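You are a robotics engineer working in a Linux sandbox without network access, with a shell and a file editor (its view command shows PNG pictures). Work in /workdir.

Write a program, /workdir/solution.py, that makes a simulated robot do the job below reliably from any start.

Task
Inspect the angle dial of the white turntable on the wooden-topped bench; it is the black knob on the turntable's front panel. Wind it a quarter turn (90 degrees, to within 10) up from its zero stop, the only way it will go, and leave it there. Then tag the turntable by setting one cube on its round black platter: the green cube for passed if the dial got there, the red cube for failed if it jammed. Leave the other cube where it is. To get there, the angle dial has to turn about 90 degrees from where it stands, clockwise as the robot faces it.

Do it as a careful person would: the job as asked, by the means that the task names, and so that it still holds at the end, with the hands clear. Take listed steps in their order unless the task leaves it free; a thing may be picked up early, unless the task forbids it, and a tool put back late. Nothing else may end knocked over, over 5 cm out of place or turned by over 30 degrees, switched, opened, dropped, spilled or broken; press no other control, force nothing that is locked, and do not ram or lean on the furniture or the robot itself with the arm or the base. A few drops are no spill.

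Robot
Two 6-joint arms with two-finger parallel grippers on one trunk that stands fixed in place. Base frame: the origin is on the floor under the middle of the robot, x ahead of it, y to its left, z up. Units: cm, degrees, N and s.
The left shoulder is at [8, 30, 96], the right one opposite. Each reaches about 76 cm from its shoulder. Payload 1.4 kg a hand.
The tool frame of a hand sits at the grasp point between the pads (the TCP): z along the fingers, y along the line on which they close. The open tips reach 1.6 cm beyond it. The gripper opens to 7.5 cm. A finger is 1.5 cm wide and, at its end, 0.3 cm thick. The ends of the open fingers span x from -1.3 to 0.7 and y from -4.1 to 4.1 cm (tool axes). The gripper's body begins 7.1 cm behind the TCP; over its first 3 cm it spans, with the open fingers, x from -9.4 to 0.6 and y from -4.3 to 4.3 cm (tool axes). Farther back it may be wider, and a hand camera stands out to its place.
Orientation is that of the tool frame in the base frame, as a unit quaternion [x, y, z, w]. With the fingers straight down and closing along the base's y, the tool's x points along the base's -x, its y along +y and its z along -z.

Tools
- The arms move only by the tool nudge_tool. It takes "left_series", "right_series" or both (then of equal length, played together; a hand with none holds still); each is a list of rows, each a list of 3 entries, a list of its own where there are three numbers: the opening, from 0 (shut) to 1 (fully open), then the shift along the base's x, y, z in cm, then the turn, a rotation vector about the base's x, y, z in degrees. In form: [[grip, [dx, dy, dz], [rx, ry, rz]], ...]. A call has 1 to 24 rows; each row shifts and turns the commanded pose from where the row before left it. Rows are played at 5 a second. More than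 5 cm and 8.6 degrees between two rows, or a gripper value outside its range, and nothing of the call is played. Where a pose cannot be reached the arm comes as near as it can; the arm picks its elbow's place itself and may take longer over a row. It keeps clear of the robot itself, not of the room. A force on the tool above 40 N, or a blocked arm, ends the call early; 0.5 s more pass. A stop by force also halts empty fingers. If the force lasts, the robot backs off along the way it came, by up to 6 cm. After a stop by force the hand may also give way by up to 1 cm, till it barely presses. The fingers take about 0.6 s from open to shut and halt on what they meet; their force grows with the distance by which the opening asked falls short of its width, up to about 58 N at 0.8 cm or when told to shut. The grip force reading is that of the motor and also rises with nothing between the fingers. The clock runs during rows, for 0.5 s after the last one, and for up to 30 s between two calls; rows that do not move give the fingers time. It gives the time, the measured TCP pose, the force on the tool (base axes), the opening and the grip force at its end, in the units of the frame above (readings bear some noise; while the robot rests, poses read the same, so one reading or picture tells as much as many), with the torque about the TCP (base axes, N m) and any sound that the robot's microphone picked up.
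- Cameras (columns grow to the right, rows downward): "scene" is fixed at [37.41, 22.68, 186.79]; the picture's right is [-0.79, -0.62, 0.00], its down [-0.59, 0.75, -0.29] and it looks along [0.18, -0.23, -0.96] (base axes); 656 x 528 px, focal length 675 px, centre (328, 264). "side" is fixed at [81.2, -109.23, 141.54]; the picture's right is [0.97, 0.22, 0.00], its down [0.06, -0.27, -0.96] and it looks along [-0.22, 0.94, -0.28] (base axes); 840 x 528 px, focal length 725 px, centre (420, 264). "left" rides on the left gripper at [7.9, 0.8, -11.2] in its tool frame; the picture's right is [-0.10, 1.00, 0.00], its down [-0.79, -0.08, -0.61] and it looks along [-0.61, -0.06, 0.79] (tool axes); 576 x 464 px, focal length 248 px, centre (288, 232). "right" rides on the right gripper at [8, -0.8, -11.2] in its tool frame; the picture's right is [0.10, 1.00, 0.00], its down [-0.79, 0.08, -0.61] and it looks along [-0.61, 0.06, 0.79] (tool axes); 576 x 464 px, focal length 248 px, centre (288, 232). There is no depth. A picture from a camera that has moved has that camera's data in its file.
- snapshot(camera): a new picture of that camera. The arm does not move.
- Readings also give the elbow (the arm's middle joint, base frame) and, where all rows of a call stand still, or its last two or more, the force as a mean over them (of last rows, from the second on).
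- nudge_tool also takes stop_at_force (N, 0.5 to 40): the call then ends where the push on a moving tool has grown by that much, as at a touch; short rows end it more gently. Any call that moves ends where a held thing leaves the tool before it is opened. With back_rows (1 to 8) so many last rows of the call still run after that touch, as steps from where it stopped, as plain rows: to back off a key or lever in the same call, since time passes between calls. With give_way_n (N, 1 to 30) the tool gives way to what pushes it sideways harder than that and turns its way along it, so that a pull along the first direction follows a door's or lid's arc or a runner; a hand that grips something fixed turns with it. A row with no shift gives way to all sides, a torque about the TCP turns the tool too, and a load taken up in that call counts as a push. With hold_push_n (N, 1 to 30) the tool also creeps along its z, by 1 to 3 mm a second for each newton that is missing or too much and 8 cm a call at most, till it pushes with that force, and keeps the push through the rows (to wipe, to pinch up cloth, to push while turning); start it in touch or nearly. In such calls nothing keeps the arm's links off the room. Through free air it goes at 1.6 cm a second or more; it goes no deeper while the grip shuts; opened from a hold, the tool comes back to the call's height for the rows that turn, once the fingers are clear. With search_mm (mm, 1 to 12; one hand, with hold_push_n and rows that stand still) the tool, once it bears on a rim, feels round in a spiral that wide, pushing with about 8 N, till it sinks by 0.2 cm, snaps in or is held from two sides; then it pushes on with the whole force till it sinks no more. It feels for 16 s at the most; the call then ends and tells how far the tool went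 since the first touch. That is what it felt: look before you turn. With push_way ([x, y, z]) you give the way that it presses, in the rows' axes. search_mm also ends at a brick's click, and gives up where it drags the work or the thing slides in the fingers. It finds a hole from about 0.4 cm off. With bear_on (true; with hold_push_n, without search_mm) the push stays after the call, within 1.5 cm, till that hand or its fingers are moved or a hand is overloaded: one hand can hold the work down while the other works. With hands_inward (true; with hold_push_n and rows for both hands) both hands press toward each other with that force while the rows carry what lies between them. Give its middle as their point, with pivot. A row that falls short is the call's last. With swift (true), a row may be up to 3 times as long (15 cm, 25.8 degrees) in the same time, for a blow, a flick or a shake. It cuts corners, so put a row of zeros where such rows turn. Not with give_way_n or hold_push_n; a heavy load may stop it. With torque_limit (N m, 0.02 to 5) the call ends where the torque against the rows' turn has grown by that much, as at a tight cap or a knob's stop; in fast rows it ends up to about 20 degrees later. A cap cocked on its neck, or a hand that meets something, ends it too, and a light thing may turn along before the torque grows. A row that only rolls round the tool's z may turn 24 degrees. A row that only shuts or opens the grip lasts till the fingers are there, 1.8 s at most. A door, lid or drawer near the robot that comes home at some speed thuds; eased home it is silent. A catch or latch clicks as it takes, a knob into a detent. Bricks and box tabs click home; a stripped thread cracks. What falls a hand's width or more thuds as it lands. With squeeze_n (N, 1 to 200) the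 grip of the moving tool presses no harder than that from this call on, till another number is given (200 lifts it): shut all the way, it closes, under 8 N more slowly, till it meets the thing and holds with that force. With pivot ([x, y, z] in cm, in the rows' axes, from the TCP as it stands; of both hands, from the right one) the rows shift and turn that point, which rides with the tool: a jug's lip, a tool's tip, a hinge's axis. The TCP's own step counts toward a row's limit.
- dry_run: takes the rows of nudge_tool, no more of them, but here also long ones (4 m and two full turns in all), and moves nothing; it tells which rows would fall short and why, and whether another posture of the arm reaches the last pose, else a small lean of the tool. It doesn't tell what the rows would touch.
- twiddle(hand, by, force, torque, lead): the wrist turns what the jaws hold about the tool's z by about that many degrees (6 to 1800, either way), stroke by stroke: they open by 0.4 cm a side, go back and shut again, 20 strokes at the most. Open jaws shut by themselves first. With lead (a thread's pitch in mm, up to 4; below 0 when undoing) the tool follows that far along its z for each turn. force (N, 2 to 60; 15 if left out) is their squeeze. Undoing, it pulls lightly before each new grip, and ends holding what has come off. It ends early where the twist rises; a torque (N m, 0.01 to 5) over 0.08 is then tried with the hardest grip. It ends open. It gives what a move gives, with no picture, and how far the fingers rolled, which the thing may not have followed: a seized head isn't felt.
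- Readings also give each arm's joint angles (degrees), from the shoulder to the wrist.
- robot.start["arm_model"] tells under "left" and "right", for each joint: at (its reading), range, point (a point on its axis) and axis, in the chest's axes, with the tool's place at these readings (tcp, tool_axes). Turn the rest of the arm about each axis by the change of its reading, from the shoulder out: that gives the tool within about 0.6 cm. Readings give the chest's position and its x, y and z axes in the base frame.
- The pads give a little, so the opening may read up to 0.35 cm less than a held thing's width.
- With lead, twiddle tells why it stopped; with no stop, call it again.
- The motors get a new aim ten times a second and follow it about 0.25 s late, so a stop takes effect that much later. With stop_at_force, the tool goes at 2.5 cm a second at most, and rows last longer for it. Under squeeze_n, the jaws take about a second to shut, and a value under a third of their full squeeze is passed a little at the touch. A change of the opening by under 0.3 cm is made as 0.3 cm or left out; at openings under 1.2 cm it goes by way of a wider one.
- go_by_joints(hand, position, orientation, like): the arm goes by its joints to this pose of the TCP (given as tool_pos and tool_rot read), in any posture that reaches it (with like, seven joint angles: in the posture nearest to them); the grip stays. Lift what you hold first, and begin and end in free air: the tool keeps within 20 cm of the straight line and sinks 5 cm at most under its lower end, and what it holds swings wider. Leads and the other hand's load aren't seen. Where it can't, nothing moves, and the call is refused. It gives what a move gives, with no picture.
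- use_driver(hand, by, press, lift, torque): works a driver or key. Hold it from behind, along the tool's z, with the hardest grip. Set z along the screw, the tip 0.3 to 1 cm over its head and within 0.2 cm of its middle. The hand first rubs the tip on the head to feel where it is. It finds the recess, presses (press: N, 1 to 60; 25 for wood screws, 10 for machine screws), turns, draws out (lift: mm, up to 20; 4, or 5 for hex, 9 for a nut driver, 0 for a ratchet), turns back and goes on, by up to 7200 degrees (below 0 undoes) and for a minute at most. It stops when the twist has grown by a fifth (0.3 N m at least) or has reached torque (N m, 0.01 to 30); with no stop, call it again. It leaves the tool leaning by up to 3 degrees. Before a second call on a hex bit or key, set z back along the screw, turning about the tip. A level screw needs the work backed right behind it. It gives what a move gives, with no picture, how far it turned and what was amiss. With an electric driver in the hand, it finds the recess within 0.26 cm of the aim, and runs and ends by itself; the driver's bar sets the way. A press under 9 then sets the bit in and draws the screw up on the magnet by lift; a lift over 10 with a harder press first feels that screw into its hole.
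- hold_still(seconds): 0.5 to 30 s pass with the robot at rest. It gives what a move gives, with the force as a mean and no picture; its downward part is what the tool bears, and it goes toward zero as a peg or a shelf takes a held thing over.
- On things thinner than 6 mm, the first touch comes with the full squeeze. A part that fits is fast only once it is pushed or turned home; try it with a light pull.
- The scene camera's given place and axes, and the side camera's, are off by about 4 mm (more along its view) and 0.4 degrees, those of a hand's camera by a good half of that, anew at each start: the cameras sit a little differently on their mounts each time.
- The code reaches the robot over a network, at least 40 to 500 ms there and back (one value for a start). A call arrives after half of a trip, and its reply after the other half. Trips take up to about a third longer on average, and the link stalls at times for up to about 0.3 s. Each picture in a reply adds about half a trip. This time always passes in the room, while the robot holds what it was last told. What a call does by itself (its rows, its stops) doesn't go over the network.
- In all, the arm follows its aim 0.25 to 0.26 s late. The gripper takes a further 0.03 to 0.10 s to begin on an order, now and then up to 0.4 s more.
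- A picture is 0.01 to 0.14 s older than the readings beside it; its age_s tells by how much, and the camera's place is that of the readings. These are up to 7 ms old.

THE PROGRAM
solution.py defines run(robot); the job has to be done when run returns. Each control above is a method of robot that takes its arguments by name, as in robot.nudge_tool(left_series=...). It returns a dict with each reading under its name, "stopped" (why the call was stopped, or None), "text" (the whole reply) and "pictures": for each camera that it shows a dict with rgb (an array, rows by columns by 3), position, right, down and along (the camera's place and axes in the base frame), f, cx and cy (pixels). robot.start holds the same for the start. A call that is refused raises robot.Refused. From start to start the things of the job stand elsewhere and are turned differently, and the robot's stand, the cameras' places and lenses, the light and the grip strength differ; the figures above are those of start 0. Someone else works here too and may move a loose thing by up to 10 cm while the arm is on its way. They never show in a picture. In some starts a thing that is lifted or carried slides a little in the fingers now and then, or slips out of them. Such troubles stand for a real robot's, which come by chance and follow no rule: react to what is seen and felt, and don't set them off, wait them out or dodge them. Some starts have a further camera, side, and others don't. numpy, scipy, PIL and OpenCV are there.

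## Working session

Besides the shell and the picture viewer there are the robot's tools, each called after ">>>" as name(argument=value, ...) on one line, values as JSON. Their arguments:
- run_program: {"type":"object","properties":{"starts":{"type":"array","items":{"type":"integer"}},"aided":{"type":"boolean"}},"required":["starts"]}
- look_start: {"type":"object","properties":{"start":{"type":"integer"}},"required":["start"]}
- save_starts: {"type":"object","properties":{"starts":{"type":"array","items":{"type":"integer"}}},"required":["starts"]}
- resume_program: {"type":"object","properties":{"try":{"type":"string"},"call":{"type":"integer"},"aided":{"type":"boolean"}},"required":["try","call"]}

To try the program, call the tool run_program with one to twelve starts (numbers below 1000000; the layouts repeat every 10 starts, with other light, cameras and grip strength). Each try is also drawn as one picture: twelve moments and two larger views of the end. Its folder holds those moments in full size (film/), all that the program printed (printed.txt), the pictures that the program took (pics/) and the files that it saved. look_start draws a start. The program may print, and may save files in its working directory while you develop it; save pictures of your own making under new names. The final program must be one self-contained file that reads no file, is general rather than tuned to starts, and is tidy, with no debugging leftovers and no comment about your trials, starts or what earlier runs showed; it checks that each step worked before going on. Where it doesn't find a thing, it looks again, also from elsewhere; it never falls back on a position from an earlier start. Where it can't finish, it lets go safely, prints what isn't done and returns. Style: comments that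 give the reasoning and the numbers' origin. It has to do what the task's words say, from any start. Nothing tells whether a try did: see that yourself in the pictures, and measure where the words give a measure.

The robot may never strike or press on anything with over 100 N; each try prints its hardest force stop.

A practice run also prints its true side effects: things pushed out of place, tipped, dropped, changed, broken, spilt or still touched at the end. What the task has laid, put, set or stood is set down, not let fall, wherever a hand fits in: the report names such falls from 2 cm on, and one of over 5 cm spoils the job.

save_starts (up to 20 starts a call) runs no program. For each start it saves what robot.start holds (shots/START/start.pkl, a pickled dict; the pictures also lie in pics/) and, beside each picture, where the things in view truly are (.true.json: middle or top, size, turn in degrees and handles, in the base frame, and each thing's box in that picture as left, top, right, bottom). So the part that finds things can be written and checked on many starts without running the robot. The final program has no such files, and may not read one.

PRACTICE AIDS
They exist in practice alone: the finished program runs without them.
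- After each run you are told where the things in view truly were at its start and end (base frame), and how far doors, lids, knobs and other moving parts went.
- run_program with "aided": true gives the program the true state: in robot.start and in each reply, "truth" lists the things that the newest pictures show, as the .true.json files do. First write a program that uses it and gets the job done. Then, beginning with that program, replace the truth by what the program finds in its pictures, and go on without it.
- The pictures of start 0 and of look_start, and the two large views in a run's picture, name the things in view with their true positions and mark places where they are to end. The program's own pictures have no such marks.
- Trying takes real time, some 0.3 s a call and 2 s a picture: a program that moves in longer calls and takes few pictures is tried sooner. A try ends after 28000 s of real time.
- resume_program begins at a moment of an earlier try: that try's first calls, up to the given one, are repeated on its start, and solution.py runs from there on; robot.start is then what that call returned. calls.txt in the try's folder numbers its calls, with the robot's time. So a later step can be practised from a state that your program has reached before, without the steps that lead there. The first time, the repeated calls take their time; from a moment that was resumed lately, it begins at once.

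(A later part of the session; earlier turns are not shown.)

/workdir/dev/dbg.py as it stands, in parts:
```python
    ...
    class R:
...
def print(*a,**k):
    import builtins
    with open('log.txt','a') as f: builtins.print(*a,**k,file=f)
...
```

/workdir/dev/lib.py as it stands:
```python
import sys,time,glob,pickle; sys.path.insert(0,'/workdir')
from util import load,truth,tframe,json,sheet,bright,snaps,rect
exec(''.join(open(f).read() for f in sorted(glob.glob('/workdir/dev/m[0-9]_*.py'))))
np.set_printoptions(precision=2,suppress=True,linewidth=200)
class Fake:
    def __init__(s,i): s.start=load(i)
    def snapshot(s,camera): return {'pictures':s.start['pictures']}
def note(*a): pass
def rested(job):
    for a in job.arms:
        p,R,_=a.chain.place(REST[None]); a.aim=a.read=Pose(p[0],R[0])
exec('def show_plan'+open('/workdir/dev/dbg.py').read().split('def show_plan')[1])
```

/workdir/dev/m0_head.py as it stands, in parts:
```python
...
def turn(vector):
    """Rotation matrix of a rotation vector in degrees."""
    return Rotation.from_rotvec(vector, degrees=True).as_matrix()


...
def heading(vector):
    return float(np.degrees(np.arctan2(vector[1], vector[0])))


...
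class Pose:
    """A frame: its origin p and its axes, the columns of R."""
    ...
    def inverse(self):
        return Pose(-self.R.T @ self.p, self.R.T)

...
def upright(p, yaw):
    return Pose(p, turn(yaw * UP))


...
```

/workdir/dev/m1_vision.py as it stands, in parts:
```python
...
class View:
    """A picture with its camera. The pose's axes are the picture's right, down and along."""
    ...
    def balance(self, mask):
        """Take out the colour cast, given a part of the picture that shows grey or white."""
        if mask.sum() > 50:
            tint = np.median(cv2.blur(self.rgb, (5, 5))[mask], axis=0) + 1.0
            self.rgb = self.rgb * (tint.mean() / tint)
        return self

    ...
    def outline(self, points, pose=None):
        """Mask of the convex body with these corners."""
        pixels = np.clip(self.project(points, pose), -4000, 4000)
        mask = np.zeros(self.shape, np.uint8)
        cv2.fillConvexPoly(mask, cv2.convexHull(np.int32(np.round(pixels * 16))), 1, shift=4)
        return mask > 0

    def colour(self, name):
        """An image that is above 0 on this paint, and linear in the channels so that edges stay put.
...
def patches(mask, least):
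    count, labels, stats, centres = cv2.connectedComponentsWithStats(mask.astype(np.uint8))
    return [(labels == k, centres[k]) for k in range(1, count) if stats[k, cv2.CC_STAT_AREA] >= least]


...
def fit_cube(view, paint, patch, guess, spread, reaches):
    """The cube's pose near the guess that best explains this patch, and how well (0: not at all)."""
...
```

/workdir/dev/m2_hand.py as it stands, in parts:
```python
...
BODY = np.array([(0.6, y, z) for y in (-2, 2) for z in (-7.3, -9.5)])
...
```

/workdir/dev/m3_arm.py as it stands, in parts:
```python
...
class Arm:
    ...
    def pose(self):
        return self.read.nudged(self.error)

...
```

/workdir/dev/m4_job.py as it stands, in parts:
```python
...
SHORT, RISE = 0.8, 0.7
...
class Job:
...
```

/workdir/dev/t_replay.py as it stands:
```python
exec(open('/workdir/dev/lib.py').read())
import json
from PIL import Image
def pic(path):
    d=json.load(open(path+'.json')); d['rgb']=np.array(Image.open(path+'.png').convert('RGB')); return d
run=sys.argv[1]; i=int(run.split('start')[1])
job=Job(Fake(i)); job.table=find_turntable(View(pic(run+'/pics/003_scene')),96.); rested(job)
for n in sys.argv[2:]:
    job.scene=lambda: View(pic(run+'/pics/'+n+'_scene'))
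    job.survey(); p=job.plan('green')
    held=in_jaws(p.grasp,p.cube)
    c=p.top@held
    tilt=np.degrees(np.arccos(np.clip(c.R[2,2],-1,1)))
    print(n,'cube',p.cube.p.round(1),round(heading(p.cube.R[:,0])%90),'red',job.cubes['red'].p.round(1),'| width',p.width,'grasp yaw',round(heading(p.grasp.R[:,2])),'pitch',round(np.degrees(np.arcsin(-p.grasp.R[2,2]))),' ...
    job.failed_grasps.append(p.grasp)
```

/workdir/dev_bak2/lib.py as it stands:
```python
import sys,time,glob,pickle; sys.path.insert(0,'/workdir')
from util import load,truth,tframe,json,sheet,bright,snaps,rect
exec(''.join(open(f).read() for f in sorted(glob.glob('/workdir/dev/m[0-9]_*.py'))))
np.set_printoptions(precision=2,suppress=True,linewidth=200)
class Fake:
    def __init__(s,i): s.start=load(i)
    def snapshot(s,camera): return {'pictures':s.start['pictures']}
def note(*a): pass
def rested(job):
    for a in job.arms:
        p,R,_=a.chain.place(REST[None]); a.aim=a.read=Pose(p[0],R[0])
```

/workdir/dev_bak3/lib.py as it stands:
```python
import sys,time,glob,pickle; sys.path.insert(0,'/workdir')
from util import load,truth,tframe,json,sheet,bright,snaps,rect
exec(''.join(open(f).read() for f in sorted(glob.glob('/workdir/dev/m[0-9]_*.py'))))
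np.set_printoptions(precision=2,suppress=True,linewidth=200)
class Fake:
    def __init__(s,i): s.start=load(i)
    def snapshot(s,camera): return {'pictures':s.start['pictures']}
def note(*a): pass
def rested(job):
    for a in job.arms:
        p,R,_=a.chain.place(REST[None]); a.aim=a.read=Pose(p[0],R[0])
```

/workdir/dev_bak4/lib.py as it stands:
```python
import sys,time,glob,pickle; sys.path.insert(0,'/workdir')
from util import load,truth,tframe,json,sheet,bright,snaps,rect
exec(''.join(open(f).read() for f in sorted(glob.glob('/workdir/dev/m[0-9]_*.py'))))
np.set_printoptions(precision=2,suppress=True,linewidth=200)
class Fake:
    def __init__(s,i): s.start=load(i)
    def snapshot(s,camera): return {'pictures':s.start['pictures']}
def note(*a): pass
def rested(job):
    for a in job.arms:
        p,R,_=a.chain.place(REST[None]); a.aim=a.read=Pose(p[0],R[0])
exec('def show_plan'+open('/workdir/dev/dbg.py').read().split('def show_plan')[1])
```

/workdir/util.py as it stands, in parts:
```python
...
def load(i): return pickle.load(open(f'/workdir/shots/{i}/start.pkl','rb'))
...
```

View /workdir/m7463.png

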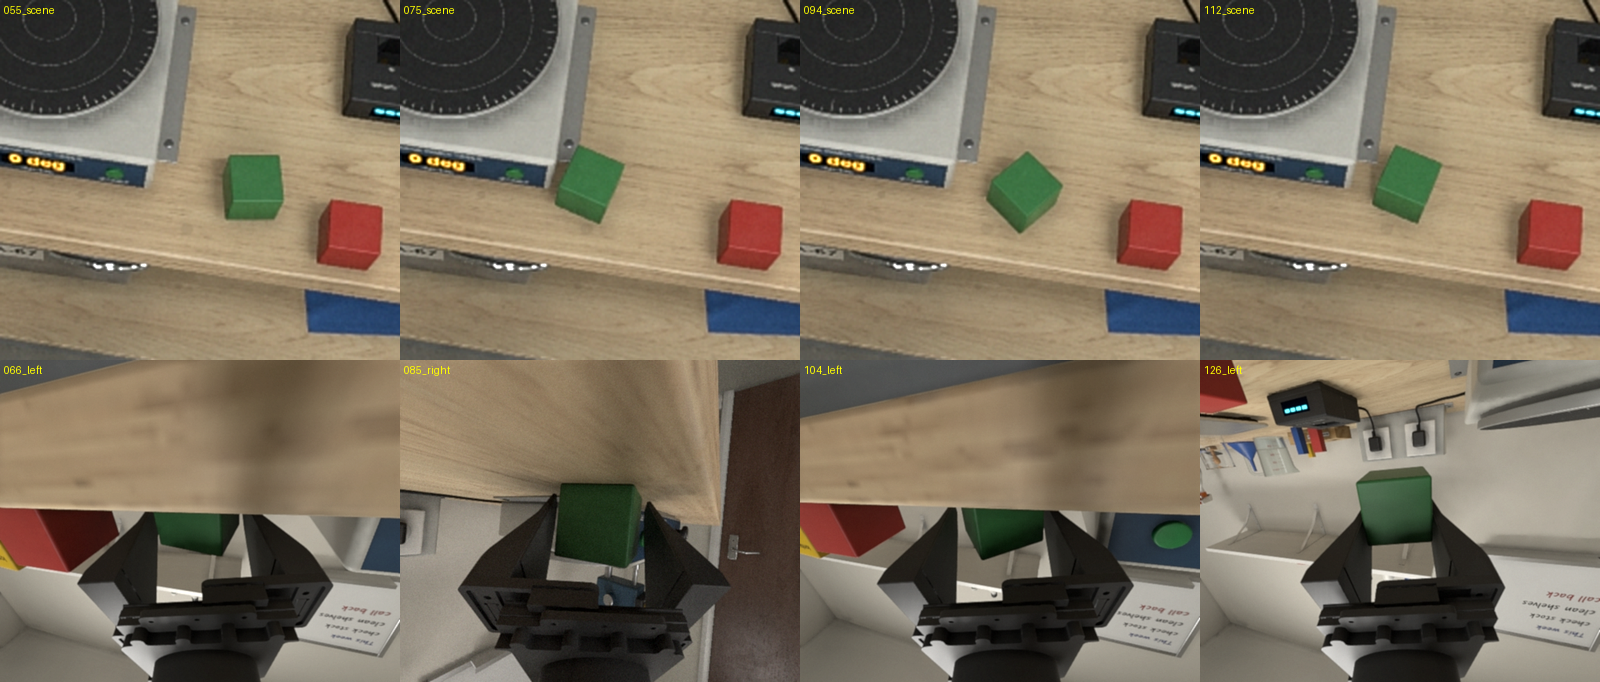

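```bash
cd /workdir && sed -i "s#003_scene#004_scene#" dev/t_replay.py && python3 dev/t_replay.py runs/040_start7463 055 075 094 112 | grep -v "survey"
```

```text
plan left cost 35.6 cube [-12.57 -22.4    2.5 ] yaw -14 pitch 12>12>16 w 7.5 shift [-2.  4.] place [-3.64  1.03 11.5 ] slack [24, 21, 38]
055 cube [ 62.5 -15.7  92.8] 9 red [ 58.9 -25.3  92.8] | width 7.5 grasp yaw -15 pitch 12 | top cube [ 60.5 -11.7 105.3] tilt 0 yaw 75 rows 13
plan right cost 60.8 cube [-13.25 -16.2    2.5 ] yaw 49 pitch 32>32>12 w 7.5 shift [ 0. -4.] place [-5.99 -3.22 11.5 ] slack [55, 28, 34]
075 cube [61.9 -9.5 92.8] 73 red [ 58.9 -25.3  92.8] | width 7.5 grasp yaw 49 pitch 32 | top cube [ 61.8 -13.5 105.3] tilt 0 yaw 49 rows 13
plan left cost 31.4 cube [-13.56 -19.67   2.5 ] yaw -16 pitch 12>12>16 w 7.5 shift [-0.  2.] place [-3.64  1.03 11.5 ] slack [45, 31, 38]
094 cube [ 61.5 -12.9  92.8] 50 red [ 58.9 -25.3  92.8] | width 7.5 grasp yaw -16 pitch 12 | top cube [ 61.5 -10.9 105.3] tilt 0 yaw 74 rows 11
plan left cost 34.2 cube [-12.95 -17.9    2.5 ] yaw -16 pitch 12>12>16 w 6.4 shift [0. 0.] place [-3.64  1.03 11.5 ] slack [54, 32, 38]
112 cube [ 62.1 -11.2  92.8] 74 red [ 58.9 -25.3  92.8] | width 6.4 grasp yaw -16 pitch 12 | top cube [ 62.1 -11.2 105.3] tilt 0 yaw 74 rows 11
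```

>>> save_starts(starts=[2005,2009,3110,3554,5120])

```text
shots/2005: start.pkl, pics/000_scene.true.json, pics/000_right.true.json, pics/000_left.true.json, pics/000_side.true.json
shots/2009: start.pkl, pics/000_scene.true.json, pics/000_right.true.json, pics/000_left.true.json, pics/000_side.true.json
shots/3110: start.pkl, pics/000_scene.true.json, pics/000_right.true.json, pics/000_left.true.json, pics/000_side.true.json
shots/3554: start.pkl, pics/000_scene.true.json, pics/000_right.true.json, pics/000_left.true.json, pics/000_side.true.json
shots/5120: start.pkl, pics/000_scene.true.json, pics/000_right.true.json, pics/000_left.true.json, pics/000_side.true.json
```

```bash
cd /workdir && for a in "031_start2005 056 075" "031_start2009 048 076" "032_start3110 050 070" "032_start3554 050 070" "038_start5120 047 067"; do set -- $a; echo == $1; python3 dev/t_replay.py runs/$1 $2 $3 | grep -v "survey\|^plan"; done
```

```text
== 031_start2005
056 cube [ 33.8 -53.7  92.6] 8 red [ 19.1 -56.1  92.6] | width 7.5 grasp yaw 8 pitch 56 | top cube [ 32.4 -55.5 105.4] tilt 6 yaw 78 rows 11
075 cube [ 31.9 -55.8  92.6] 87 red [ 19.1 -56.1  92.6] | width 7.5 grasp yaw -93 pitch 40 | top cube [ 31.9 -55.8 105.1] tilt 0 yaw 87 rows 11
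== 031_start2009
048 cube [ 64.6 -17.7  92.6] 54 red [ 62.4 -28.7  92.6] | width 6.4 grasp yaw -36 pitch 24 | top cube [ 64.6 -19.7 105.1] tilt 0 yaw 54 rows 11
076 cube [ 68.2 -14.6  92.6] 38 red [ 62.4 -28.7  92.6] | width 7.5 grasp yaw 38 pitch 36 | top cube [ 64.2 -14.6 105.1] tilt 0 yaw 38 rows 13
== 032_start3110
050 cube [ 61.7 -10.9  92.4] 20 red [ 58.5 -25.8  92.4] | width 6.4 grasp yaw 20 pitch 12 | top cube [ 63.7 -14.9 104.9] tilt 0 yaw 20 rows 13
070 cube [ 62.2 -15.8  92.4] 21 red [ 58.5 -25.8  92.4] | width 7.5 grasp yaw -3 pitch 12 | top cube [ 64.2 -15.8 104.9] tilt 0 yaw 87 rows 11
== 032_start3554
050 cube [ 56.9 -20.6  92.6] 38 red [ 52.4 -28.1  92.6] | width 7.5 grasp yaw 38 pitch 40 | top cube [ 56.9 -20.6 105.1] tilt 0 yaw 38 rows 11
070 cube [ 55.9 -21.2  92.6] 38 red [ 52.4 -28.1  92.6] | width 7.5 grasp yaw 38 pitch 48 | top cube [ 56.  -19.2 105.1] tilt 0 yaw 38 rows 11
== 038_start5120
047 cube [ 61.7 -11.2  91.8] 20 red [ 58.4 -26.1  91.8] | width 6.4 grasp yaw 20 pitch 12 | top cube [ 63.6 -15.2 104.3] tilt 0 yaw 20 rows 13
067 cube [ 62.9 -15.2  91.8] 20 red [ 58.4 -26.1  91.8] | width 7.5 grasp yaw 8 pitch 20 | top cube [ 62.9 -15.2 104.3] tilt 0 yaw 8 rows 11
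```

```bash
cd /workdir && cat > dev/t_held.py <<'EOF'
exec(open('/workdir/dev/lib.py').read())
import json,os
from PIL import Image
def pic(path):
    d=json.load(open(path+'.json')); d['rgb']=np.array(Image.open(path+'.png').convert('RGB')); return d
mounts={a.side:a.mount for a in Job(Fake(0)).arms}
for run in sys.argv[1:]:
    names=sorted(os.path.basename(f)[:-4] for f in glob.glob(run+'/pics/*.png'))
    tail=[]
    for n in reversed(names[:-1]):
        if 'scene' in n: break
        tail.append(n)
    out=[]
    for n in reversed(tail[:5]):
        v=View(pic(run+'/pics/'+n)); m=mounts[n[4:]]; v.balance(v.outline(BODY,m))
        hand=v.pose@m.inverse()
        if hand.p[2]<99: continue
        best=None
        for dp in (0,15,-15,30):
            g=upright(hand.p,heading(hand.R[:,1])-90); g=Pose(g.out([SHORT,0,-RISE]),g.R@turn([0,dp,0]))
            for patch,_ in patches(v.colour('green')>0,2000):
                s,c=fit_cube(v,v.colour('green'),patch,g,(2,2,2,10,10,4),(14,8,4,3,2))
                if best is None or s>best[0]+0.02: best=(s,c)
        if best is None: continue
        s,c=best; h=hand.inverse()@c
        out.append('(%.1f,%.1f) %3.0f [%.1f]'%(h.p[0],h.p[2],np.degrees(np.arctan2(-h.R[0,0],h.R[2,0])),s))
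    print(run[-4:],'dip %2.0f'%np.degrees(np.arcsin(-hand.R[2,2])),' | '.join(out))
EOF
python3 dev/t_held.py runs/031_start* runs/032_start* runs/038_start* runs/040_start*
```

```text
2000 dip 11 (0.8,1.5)  11 [0.8] | (0.8,1.5)  11 [0.8] | (0.7,1.6)  10 [0.7] | (0.7,1.6)  11 [0.7]
2001 dip 38 (0.1,0.6)  45 [0.9] | (0.1,0.7)  45 [0.9] | (0.1,0.7)  43 [0.9] | (0.1,0.8)  43 [1.0] | (0.2,0.8)  42 [0.9]
2002 dip 32 (1.1,-0.0)  52 [0.9] | (1.1,-0.0)  51 [0.9] | (1.1,0.0)  52 [0.9] | (1.1,0.0)  52 [0.9] | (1.1,0.0)  52 [0.9]
2003 dip 15 (1.1,-1.0)  13 [0.8] | (1.1,-1.0)  13 [0.8] | (1.1,-1.0)  12 [0.8] | (1.1,-1.0)  13 [0.8] | (1.1,-1.0)  13 [0.9]
2004 dip 29 (0.3,0.7)  44 [1.0] | (0.3,0.7)  43 [1.0] | (0.3,0.7)  42 [1.0] | (0.3,0.7)  43 [1.0] | (0.3,0.7)  43 [1.0]
2005 dip 38 (-0.1,1.0)  40 [1.0] | (-0.1,1.0)  40 [1.0] | (-0.0,1.0)  40 [1.0] | (-0.1,1.0)  39 [1.0] | (-0.1,1.0)  39 [1.0]
2006 dip 19 (0.8,1.0)  21 [0.9] | (0.8,1.0)  22 [0.9] | (0.8,1.0)  21 [0.9] | (0.8,1.0)  21 [1.0] | (0.8,1.0)  22 [1.0]
2007 dip 27 (0.5,1.4)  20 [0.9] | (0.5,1.4)  20 [0.9] | (0.5,1.3)  22 [0.9] | (0.5,1.4)  20 [0.9] | (0.5,1.3)  22 [1.0]
2008 dip 17 (1.5,0.8)   8 [0.9] | (1.5,0.8)   8 [0.9] | (1.9,0.9)   7 [0.9] | (1.9,0.9)   7 [0.9] | (1.9,0.9)   7 [0.9]
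2009 dip 15 (0.2,1.0)  39 [1.0] | (0.2,1.1)  39 [1.0] | (0.2,1.1)  39 [1.0] | (0.2,1.2)  36 [0.9]
3110 dip 10 (1.0,0.2)  11 [0.8] | (1.0,0.2)  11 [0.0] | (1.0,0.2)  11 [0.8] | (1.0,0.2)  11 [0.8] | (0.9,0.3)  10 [0.8]
3221 dip 38 (0.1,0.6)  46 [1.0] | (0.1,0.6)  45 [1.0] | (0.1,0.7)  44 [1.0] | (0.5,1.0)  42 [1.0] | (0.5,1.0)  43 [0.9]
3332 dip 32 (1.3,-0.2)  52 [0.9] | (1.3,-0.3)  52 [0.8] | (1.3,-0.3)  52 [0.8] | (1.3,-0.3)  52 [0.9] | (1.3,-0.2)  52 [0.9]
3443 dip 10 (1.0,0.6)  15 [0.8] | (0.9,0.6)  14 [0.8] | (0.9,0.6)  15 [0.8] | (0.8,0.7)  13 [0.8] | (0.8,0.7)  13 [0.8]
3554 dip 29 (-0.4,1.1)  47 [0.9] | (-0.4,1.1)  47 [0.9] | (-0.4,1.1)  48 [0.9] | (-0.4,1.1)  48 [0.9] | (-0.5,1.2)  48 [0.9]
3665 dip 48 (-0.1,0.9)  56 [0.9] | (-0.1,0.9)  56 [0.9] | (-0.1,0.9)  56 [0.9] | (-0.1,0.9)  56 [0.8] | (-0.1,0.9)  57 [0.8]
3776 dip 19 (1.4,1.0)  19 [0.9] | (1.4,1.0)  19 [0.9] | (1.4,1.0)  19 [0.9] | (1.4,1.0)  19 [0.8] | (0.5,0.6)  20 [0.0]
3887 dip 27 (0.4,1.0)  22 [0.0] | (0.4,1.0)  22 [0.0] | (0.4,1.0)  21 [0.0]
3998 dip 16 (0.5,1.1)  11 [0.8] | (0.5,1.1)  12 [0.9] | (0.4,1.1)  11 [0.8] | (0.4,1.1)  11 [0.8] | (0.5,1.1)  12 [0.8]
4109 dip 11 (1.0,0.8)  21 [0.9] | (1.0,0.8)  21 [0.9] | (1.0,0.8)  21 [0.9] | (1.0,0.8)  21 [0.9] | (1.0,0.8)  21 [0.8]
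5120 dip 12 (1.0,0.6)  20 [0.9] | (1.0,0.5)  22 [0.0] | (1.3,0.7)  22 [0.8] | (1.3,0.8)  22 [0.9] | (1.3,0.7)  23 [0.9]
5231 dip 38 (0.4,0.7)  43 [1.0] | (0.4,0.7)  42 [1.0] | (0.5,0.8)  41 [1.0] | (0.4,0.8)  41 [1.0] | (0.5,0.8)  40 [0.9]
5342 dip 32 (0.5,0.3)  51 [0.9] | (0.5,0.2)  51 [0.9] | (0.5,0.3)  51 [0.9] | (0.5,0.3)  51 [0.9] | (0.5,0.3)  51 [0.9]
5453 dip  9 (1.0,0.3)  12 [0.8] | (1.0,0.3)  12 [0.7] | (1.0,0.3)  12 [0.8] | (1.0,0.3)  12 [0.8] | (1.0,0.3)  13 [0.8]
5564 dip 25 (0.6,1.0)  28 [1.0] | (1.0,1.1)  30 [1.0] | (1.0,1.2)  29 [1.0] | (1.6,1.4) -58 [0.9] | (1.9,1.5) -60 [0.9]
5675 dip 47 (-0.2,0.5)  56 [0.8] | (-0.2,0.5)  56 [0.8] | (-0.2,0.5)  56 [0.8] | (0.1,0.7)  56 [0.9] | (0.0,0.8)  57 [0.9]
5786 dip 16 (0.7,1.0)  16 [0.8] | (0.7,0.9)  17 [0.8] | (0.7,1.0)  16 [0.8] | (1.3,0.9)  23 [0.9] | (1.3,0.9)  24 [0.9]
5897 dip 31 (0.1,0.2)  43 [0.9] | (0.1,0.3)  39 [0.9] | (0.4,0.5)  29 [0.8] | (0.1,0.3)  41 [0.9] | (0.1,0.4)  38 [0.9]
5908 dip 17 (0.4,0.8)  11 [0.8] | (0.4,0.8)  11 [0.8] | (0.4,0.8)  11 [0.8] | (0.4,0.8)  11 [0.8] | (0.4,0.8)  12 [0.8]
6019 dip 12 (0.0,1.1)  27 [0.8] | (-0.0,1.1)  27 [0.9] | (0.6,1.3)  25 [0.9] | (0.6,1.3)  26 [0.9] | (0.6,1.3)  26 [0.8]
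7130 dip 13 (0.6,1.2)  13 [0.8] | (0.6,1.2)  13 [0.9] | (0.6,1.2)  13 [0.8] | (0.6,1.2)  13 [0.8] | (0.7,1.1)  14 [0.8]
7241 dip 38 (-0.1,1.2)  43 [1.0] | (-0.1,1.2)  44 [1.0] | (-0.1,1.3)  42 [1.0] | (-0.1,1.3)  42 [1.0] | (-0.1,1.2)  42 [1.0]
7352 dip 32 (1.2,-0.6)  52 [0.9] | (1.2,-0.6)  52 [0.9] | (1.2,-0.5)  52 [0.9] | (1.2,-0.5)  52 [0.8] | (1.2,-0.5)  52 [0.8]
7463 dip 16 (0.5,1.0)  13 [0.8] | (0.5,1.0)  13 [0.8] | (0.4,1.0)  13 [0.8] | (0.5,0.9)  14 [0.8] | (0.4,1.0)  13 [0.8]
7574 dip 29 (0.3,0.9)  44 [1.0] | (0.3,1.0)  42 [1.0] | (0.3,1.0)  43 [1.0] | (0.3,1.1)  42 [1.0] | (0.3,1.0)  43 [1.0]
7685 dip 47 (-0.0,0.5)  56 [0.9] | (-0.0,0.5)  56 [0.9] | (0.0,0.5)  55 [0.8] | (-0.0,0.5)  56 [0.9] | (0.0,0.6)  56 [0.9]
7796 dip 20 (1.0,0.9)  20 [0.9] | (1.0,0.9)  20 [0.9] | (1.0,0.9)  20 [0.9] | (1.0,0.9)  21 [0.9] | (1.0,0.9)  21 [0.8]
7807 dip 26 (1.1,0.8)  19 [0.0] | (1.1,0.8)  19 [0.0] | (1.1,0.8)  19 [0.9] | (1.1,0.8)  20 [0.9]
7918 dip 16 (0.5,0.7)  11 [0.8] | (0.5,0.7)  11 [0.8] | (0.5,0.7)  11 [0.8] | (0.5,0.7)  11 [0.9] | (0.5,0.7)  11 [0.8]
8029 dip 12 (0.4,1.6)  22 [0.9] | (0.3,1.6)  23 [0.9] | (0.4,1.6)  22 [0.9] | (0.3,1.6)  22 [0.8] | (0.3,1.6)  23 [0.8]
```

```bash
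cd /workdir && cmp solution.py runs/040_start8029/solution.py && cmp solution.py runs/038_start5120/solution.py && echo identical; grep -nE "open\(|pickle|json|truth|np\.load|imread|imwrite|start [0-9]|trial" solution.py
```

```text
identical
```

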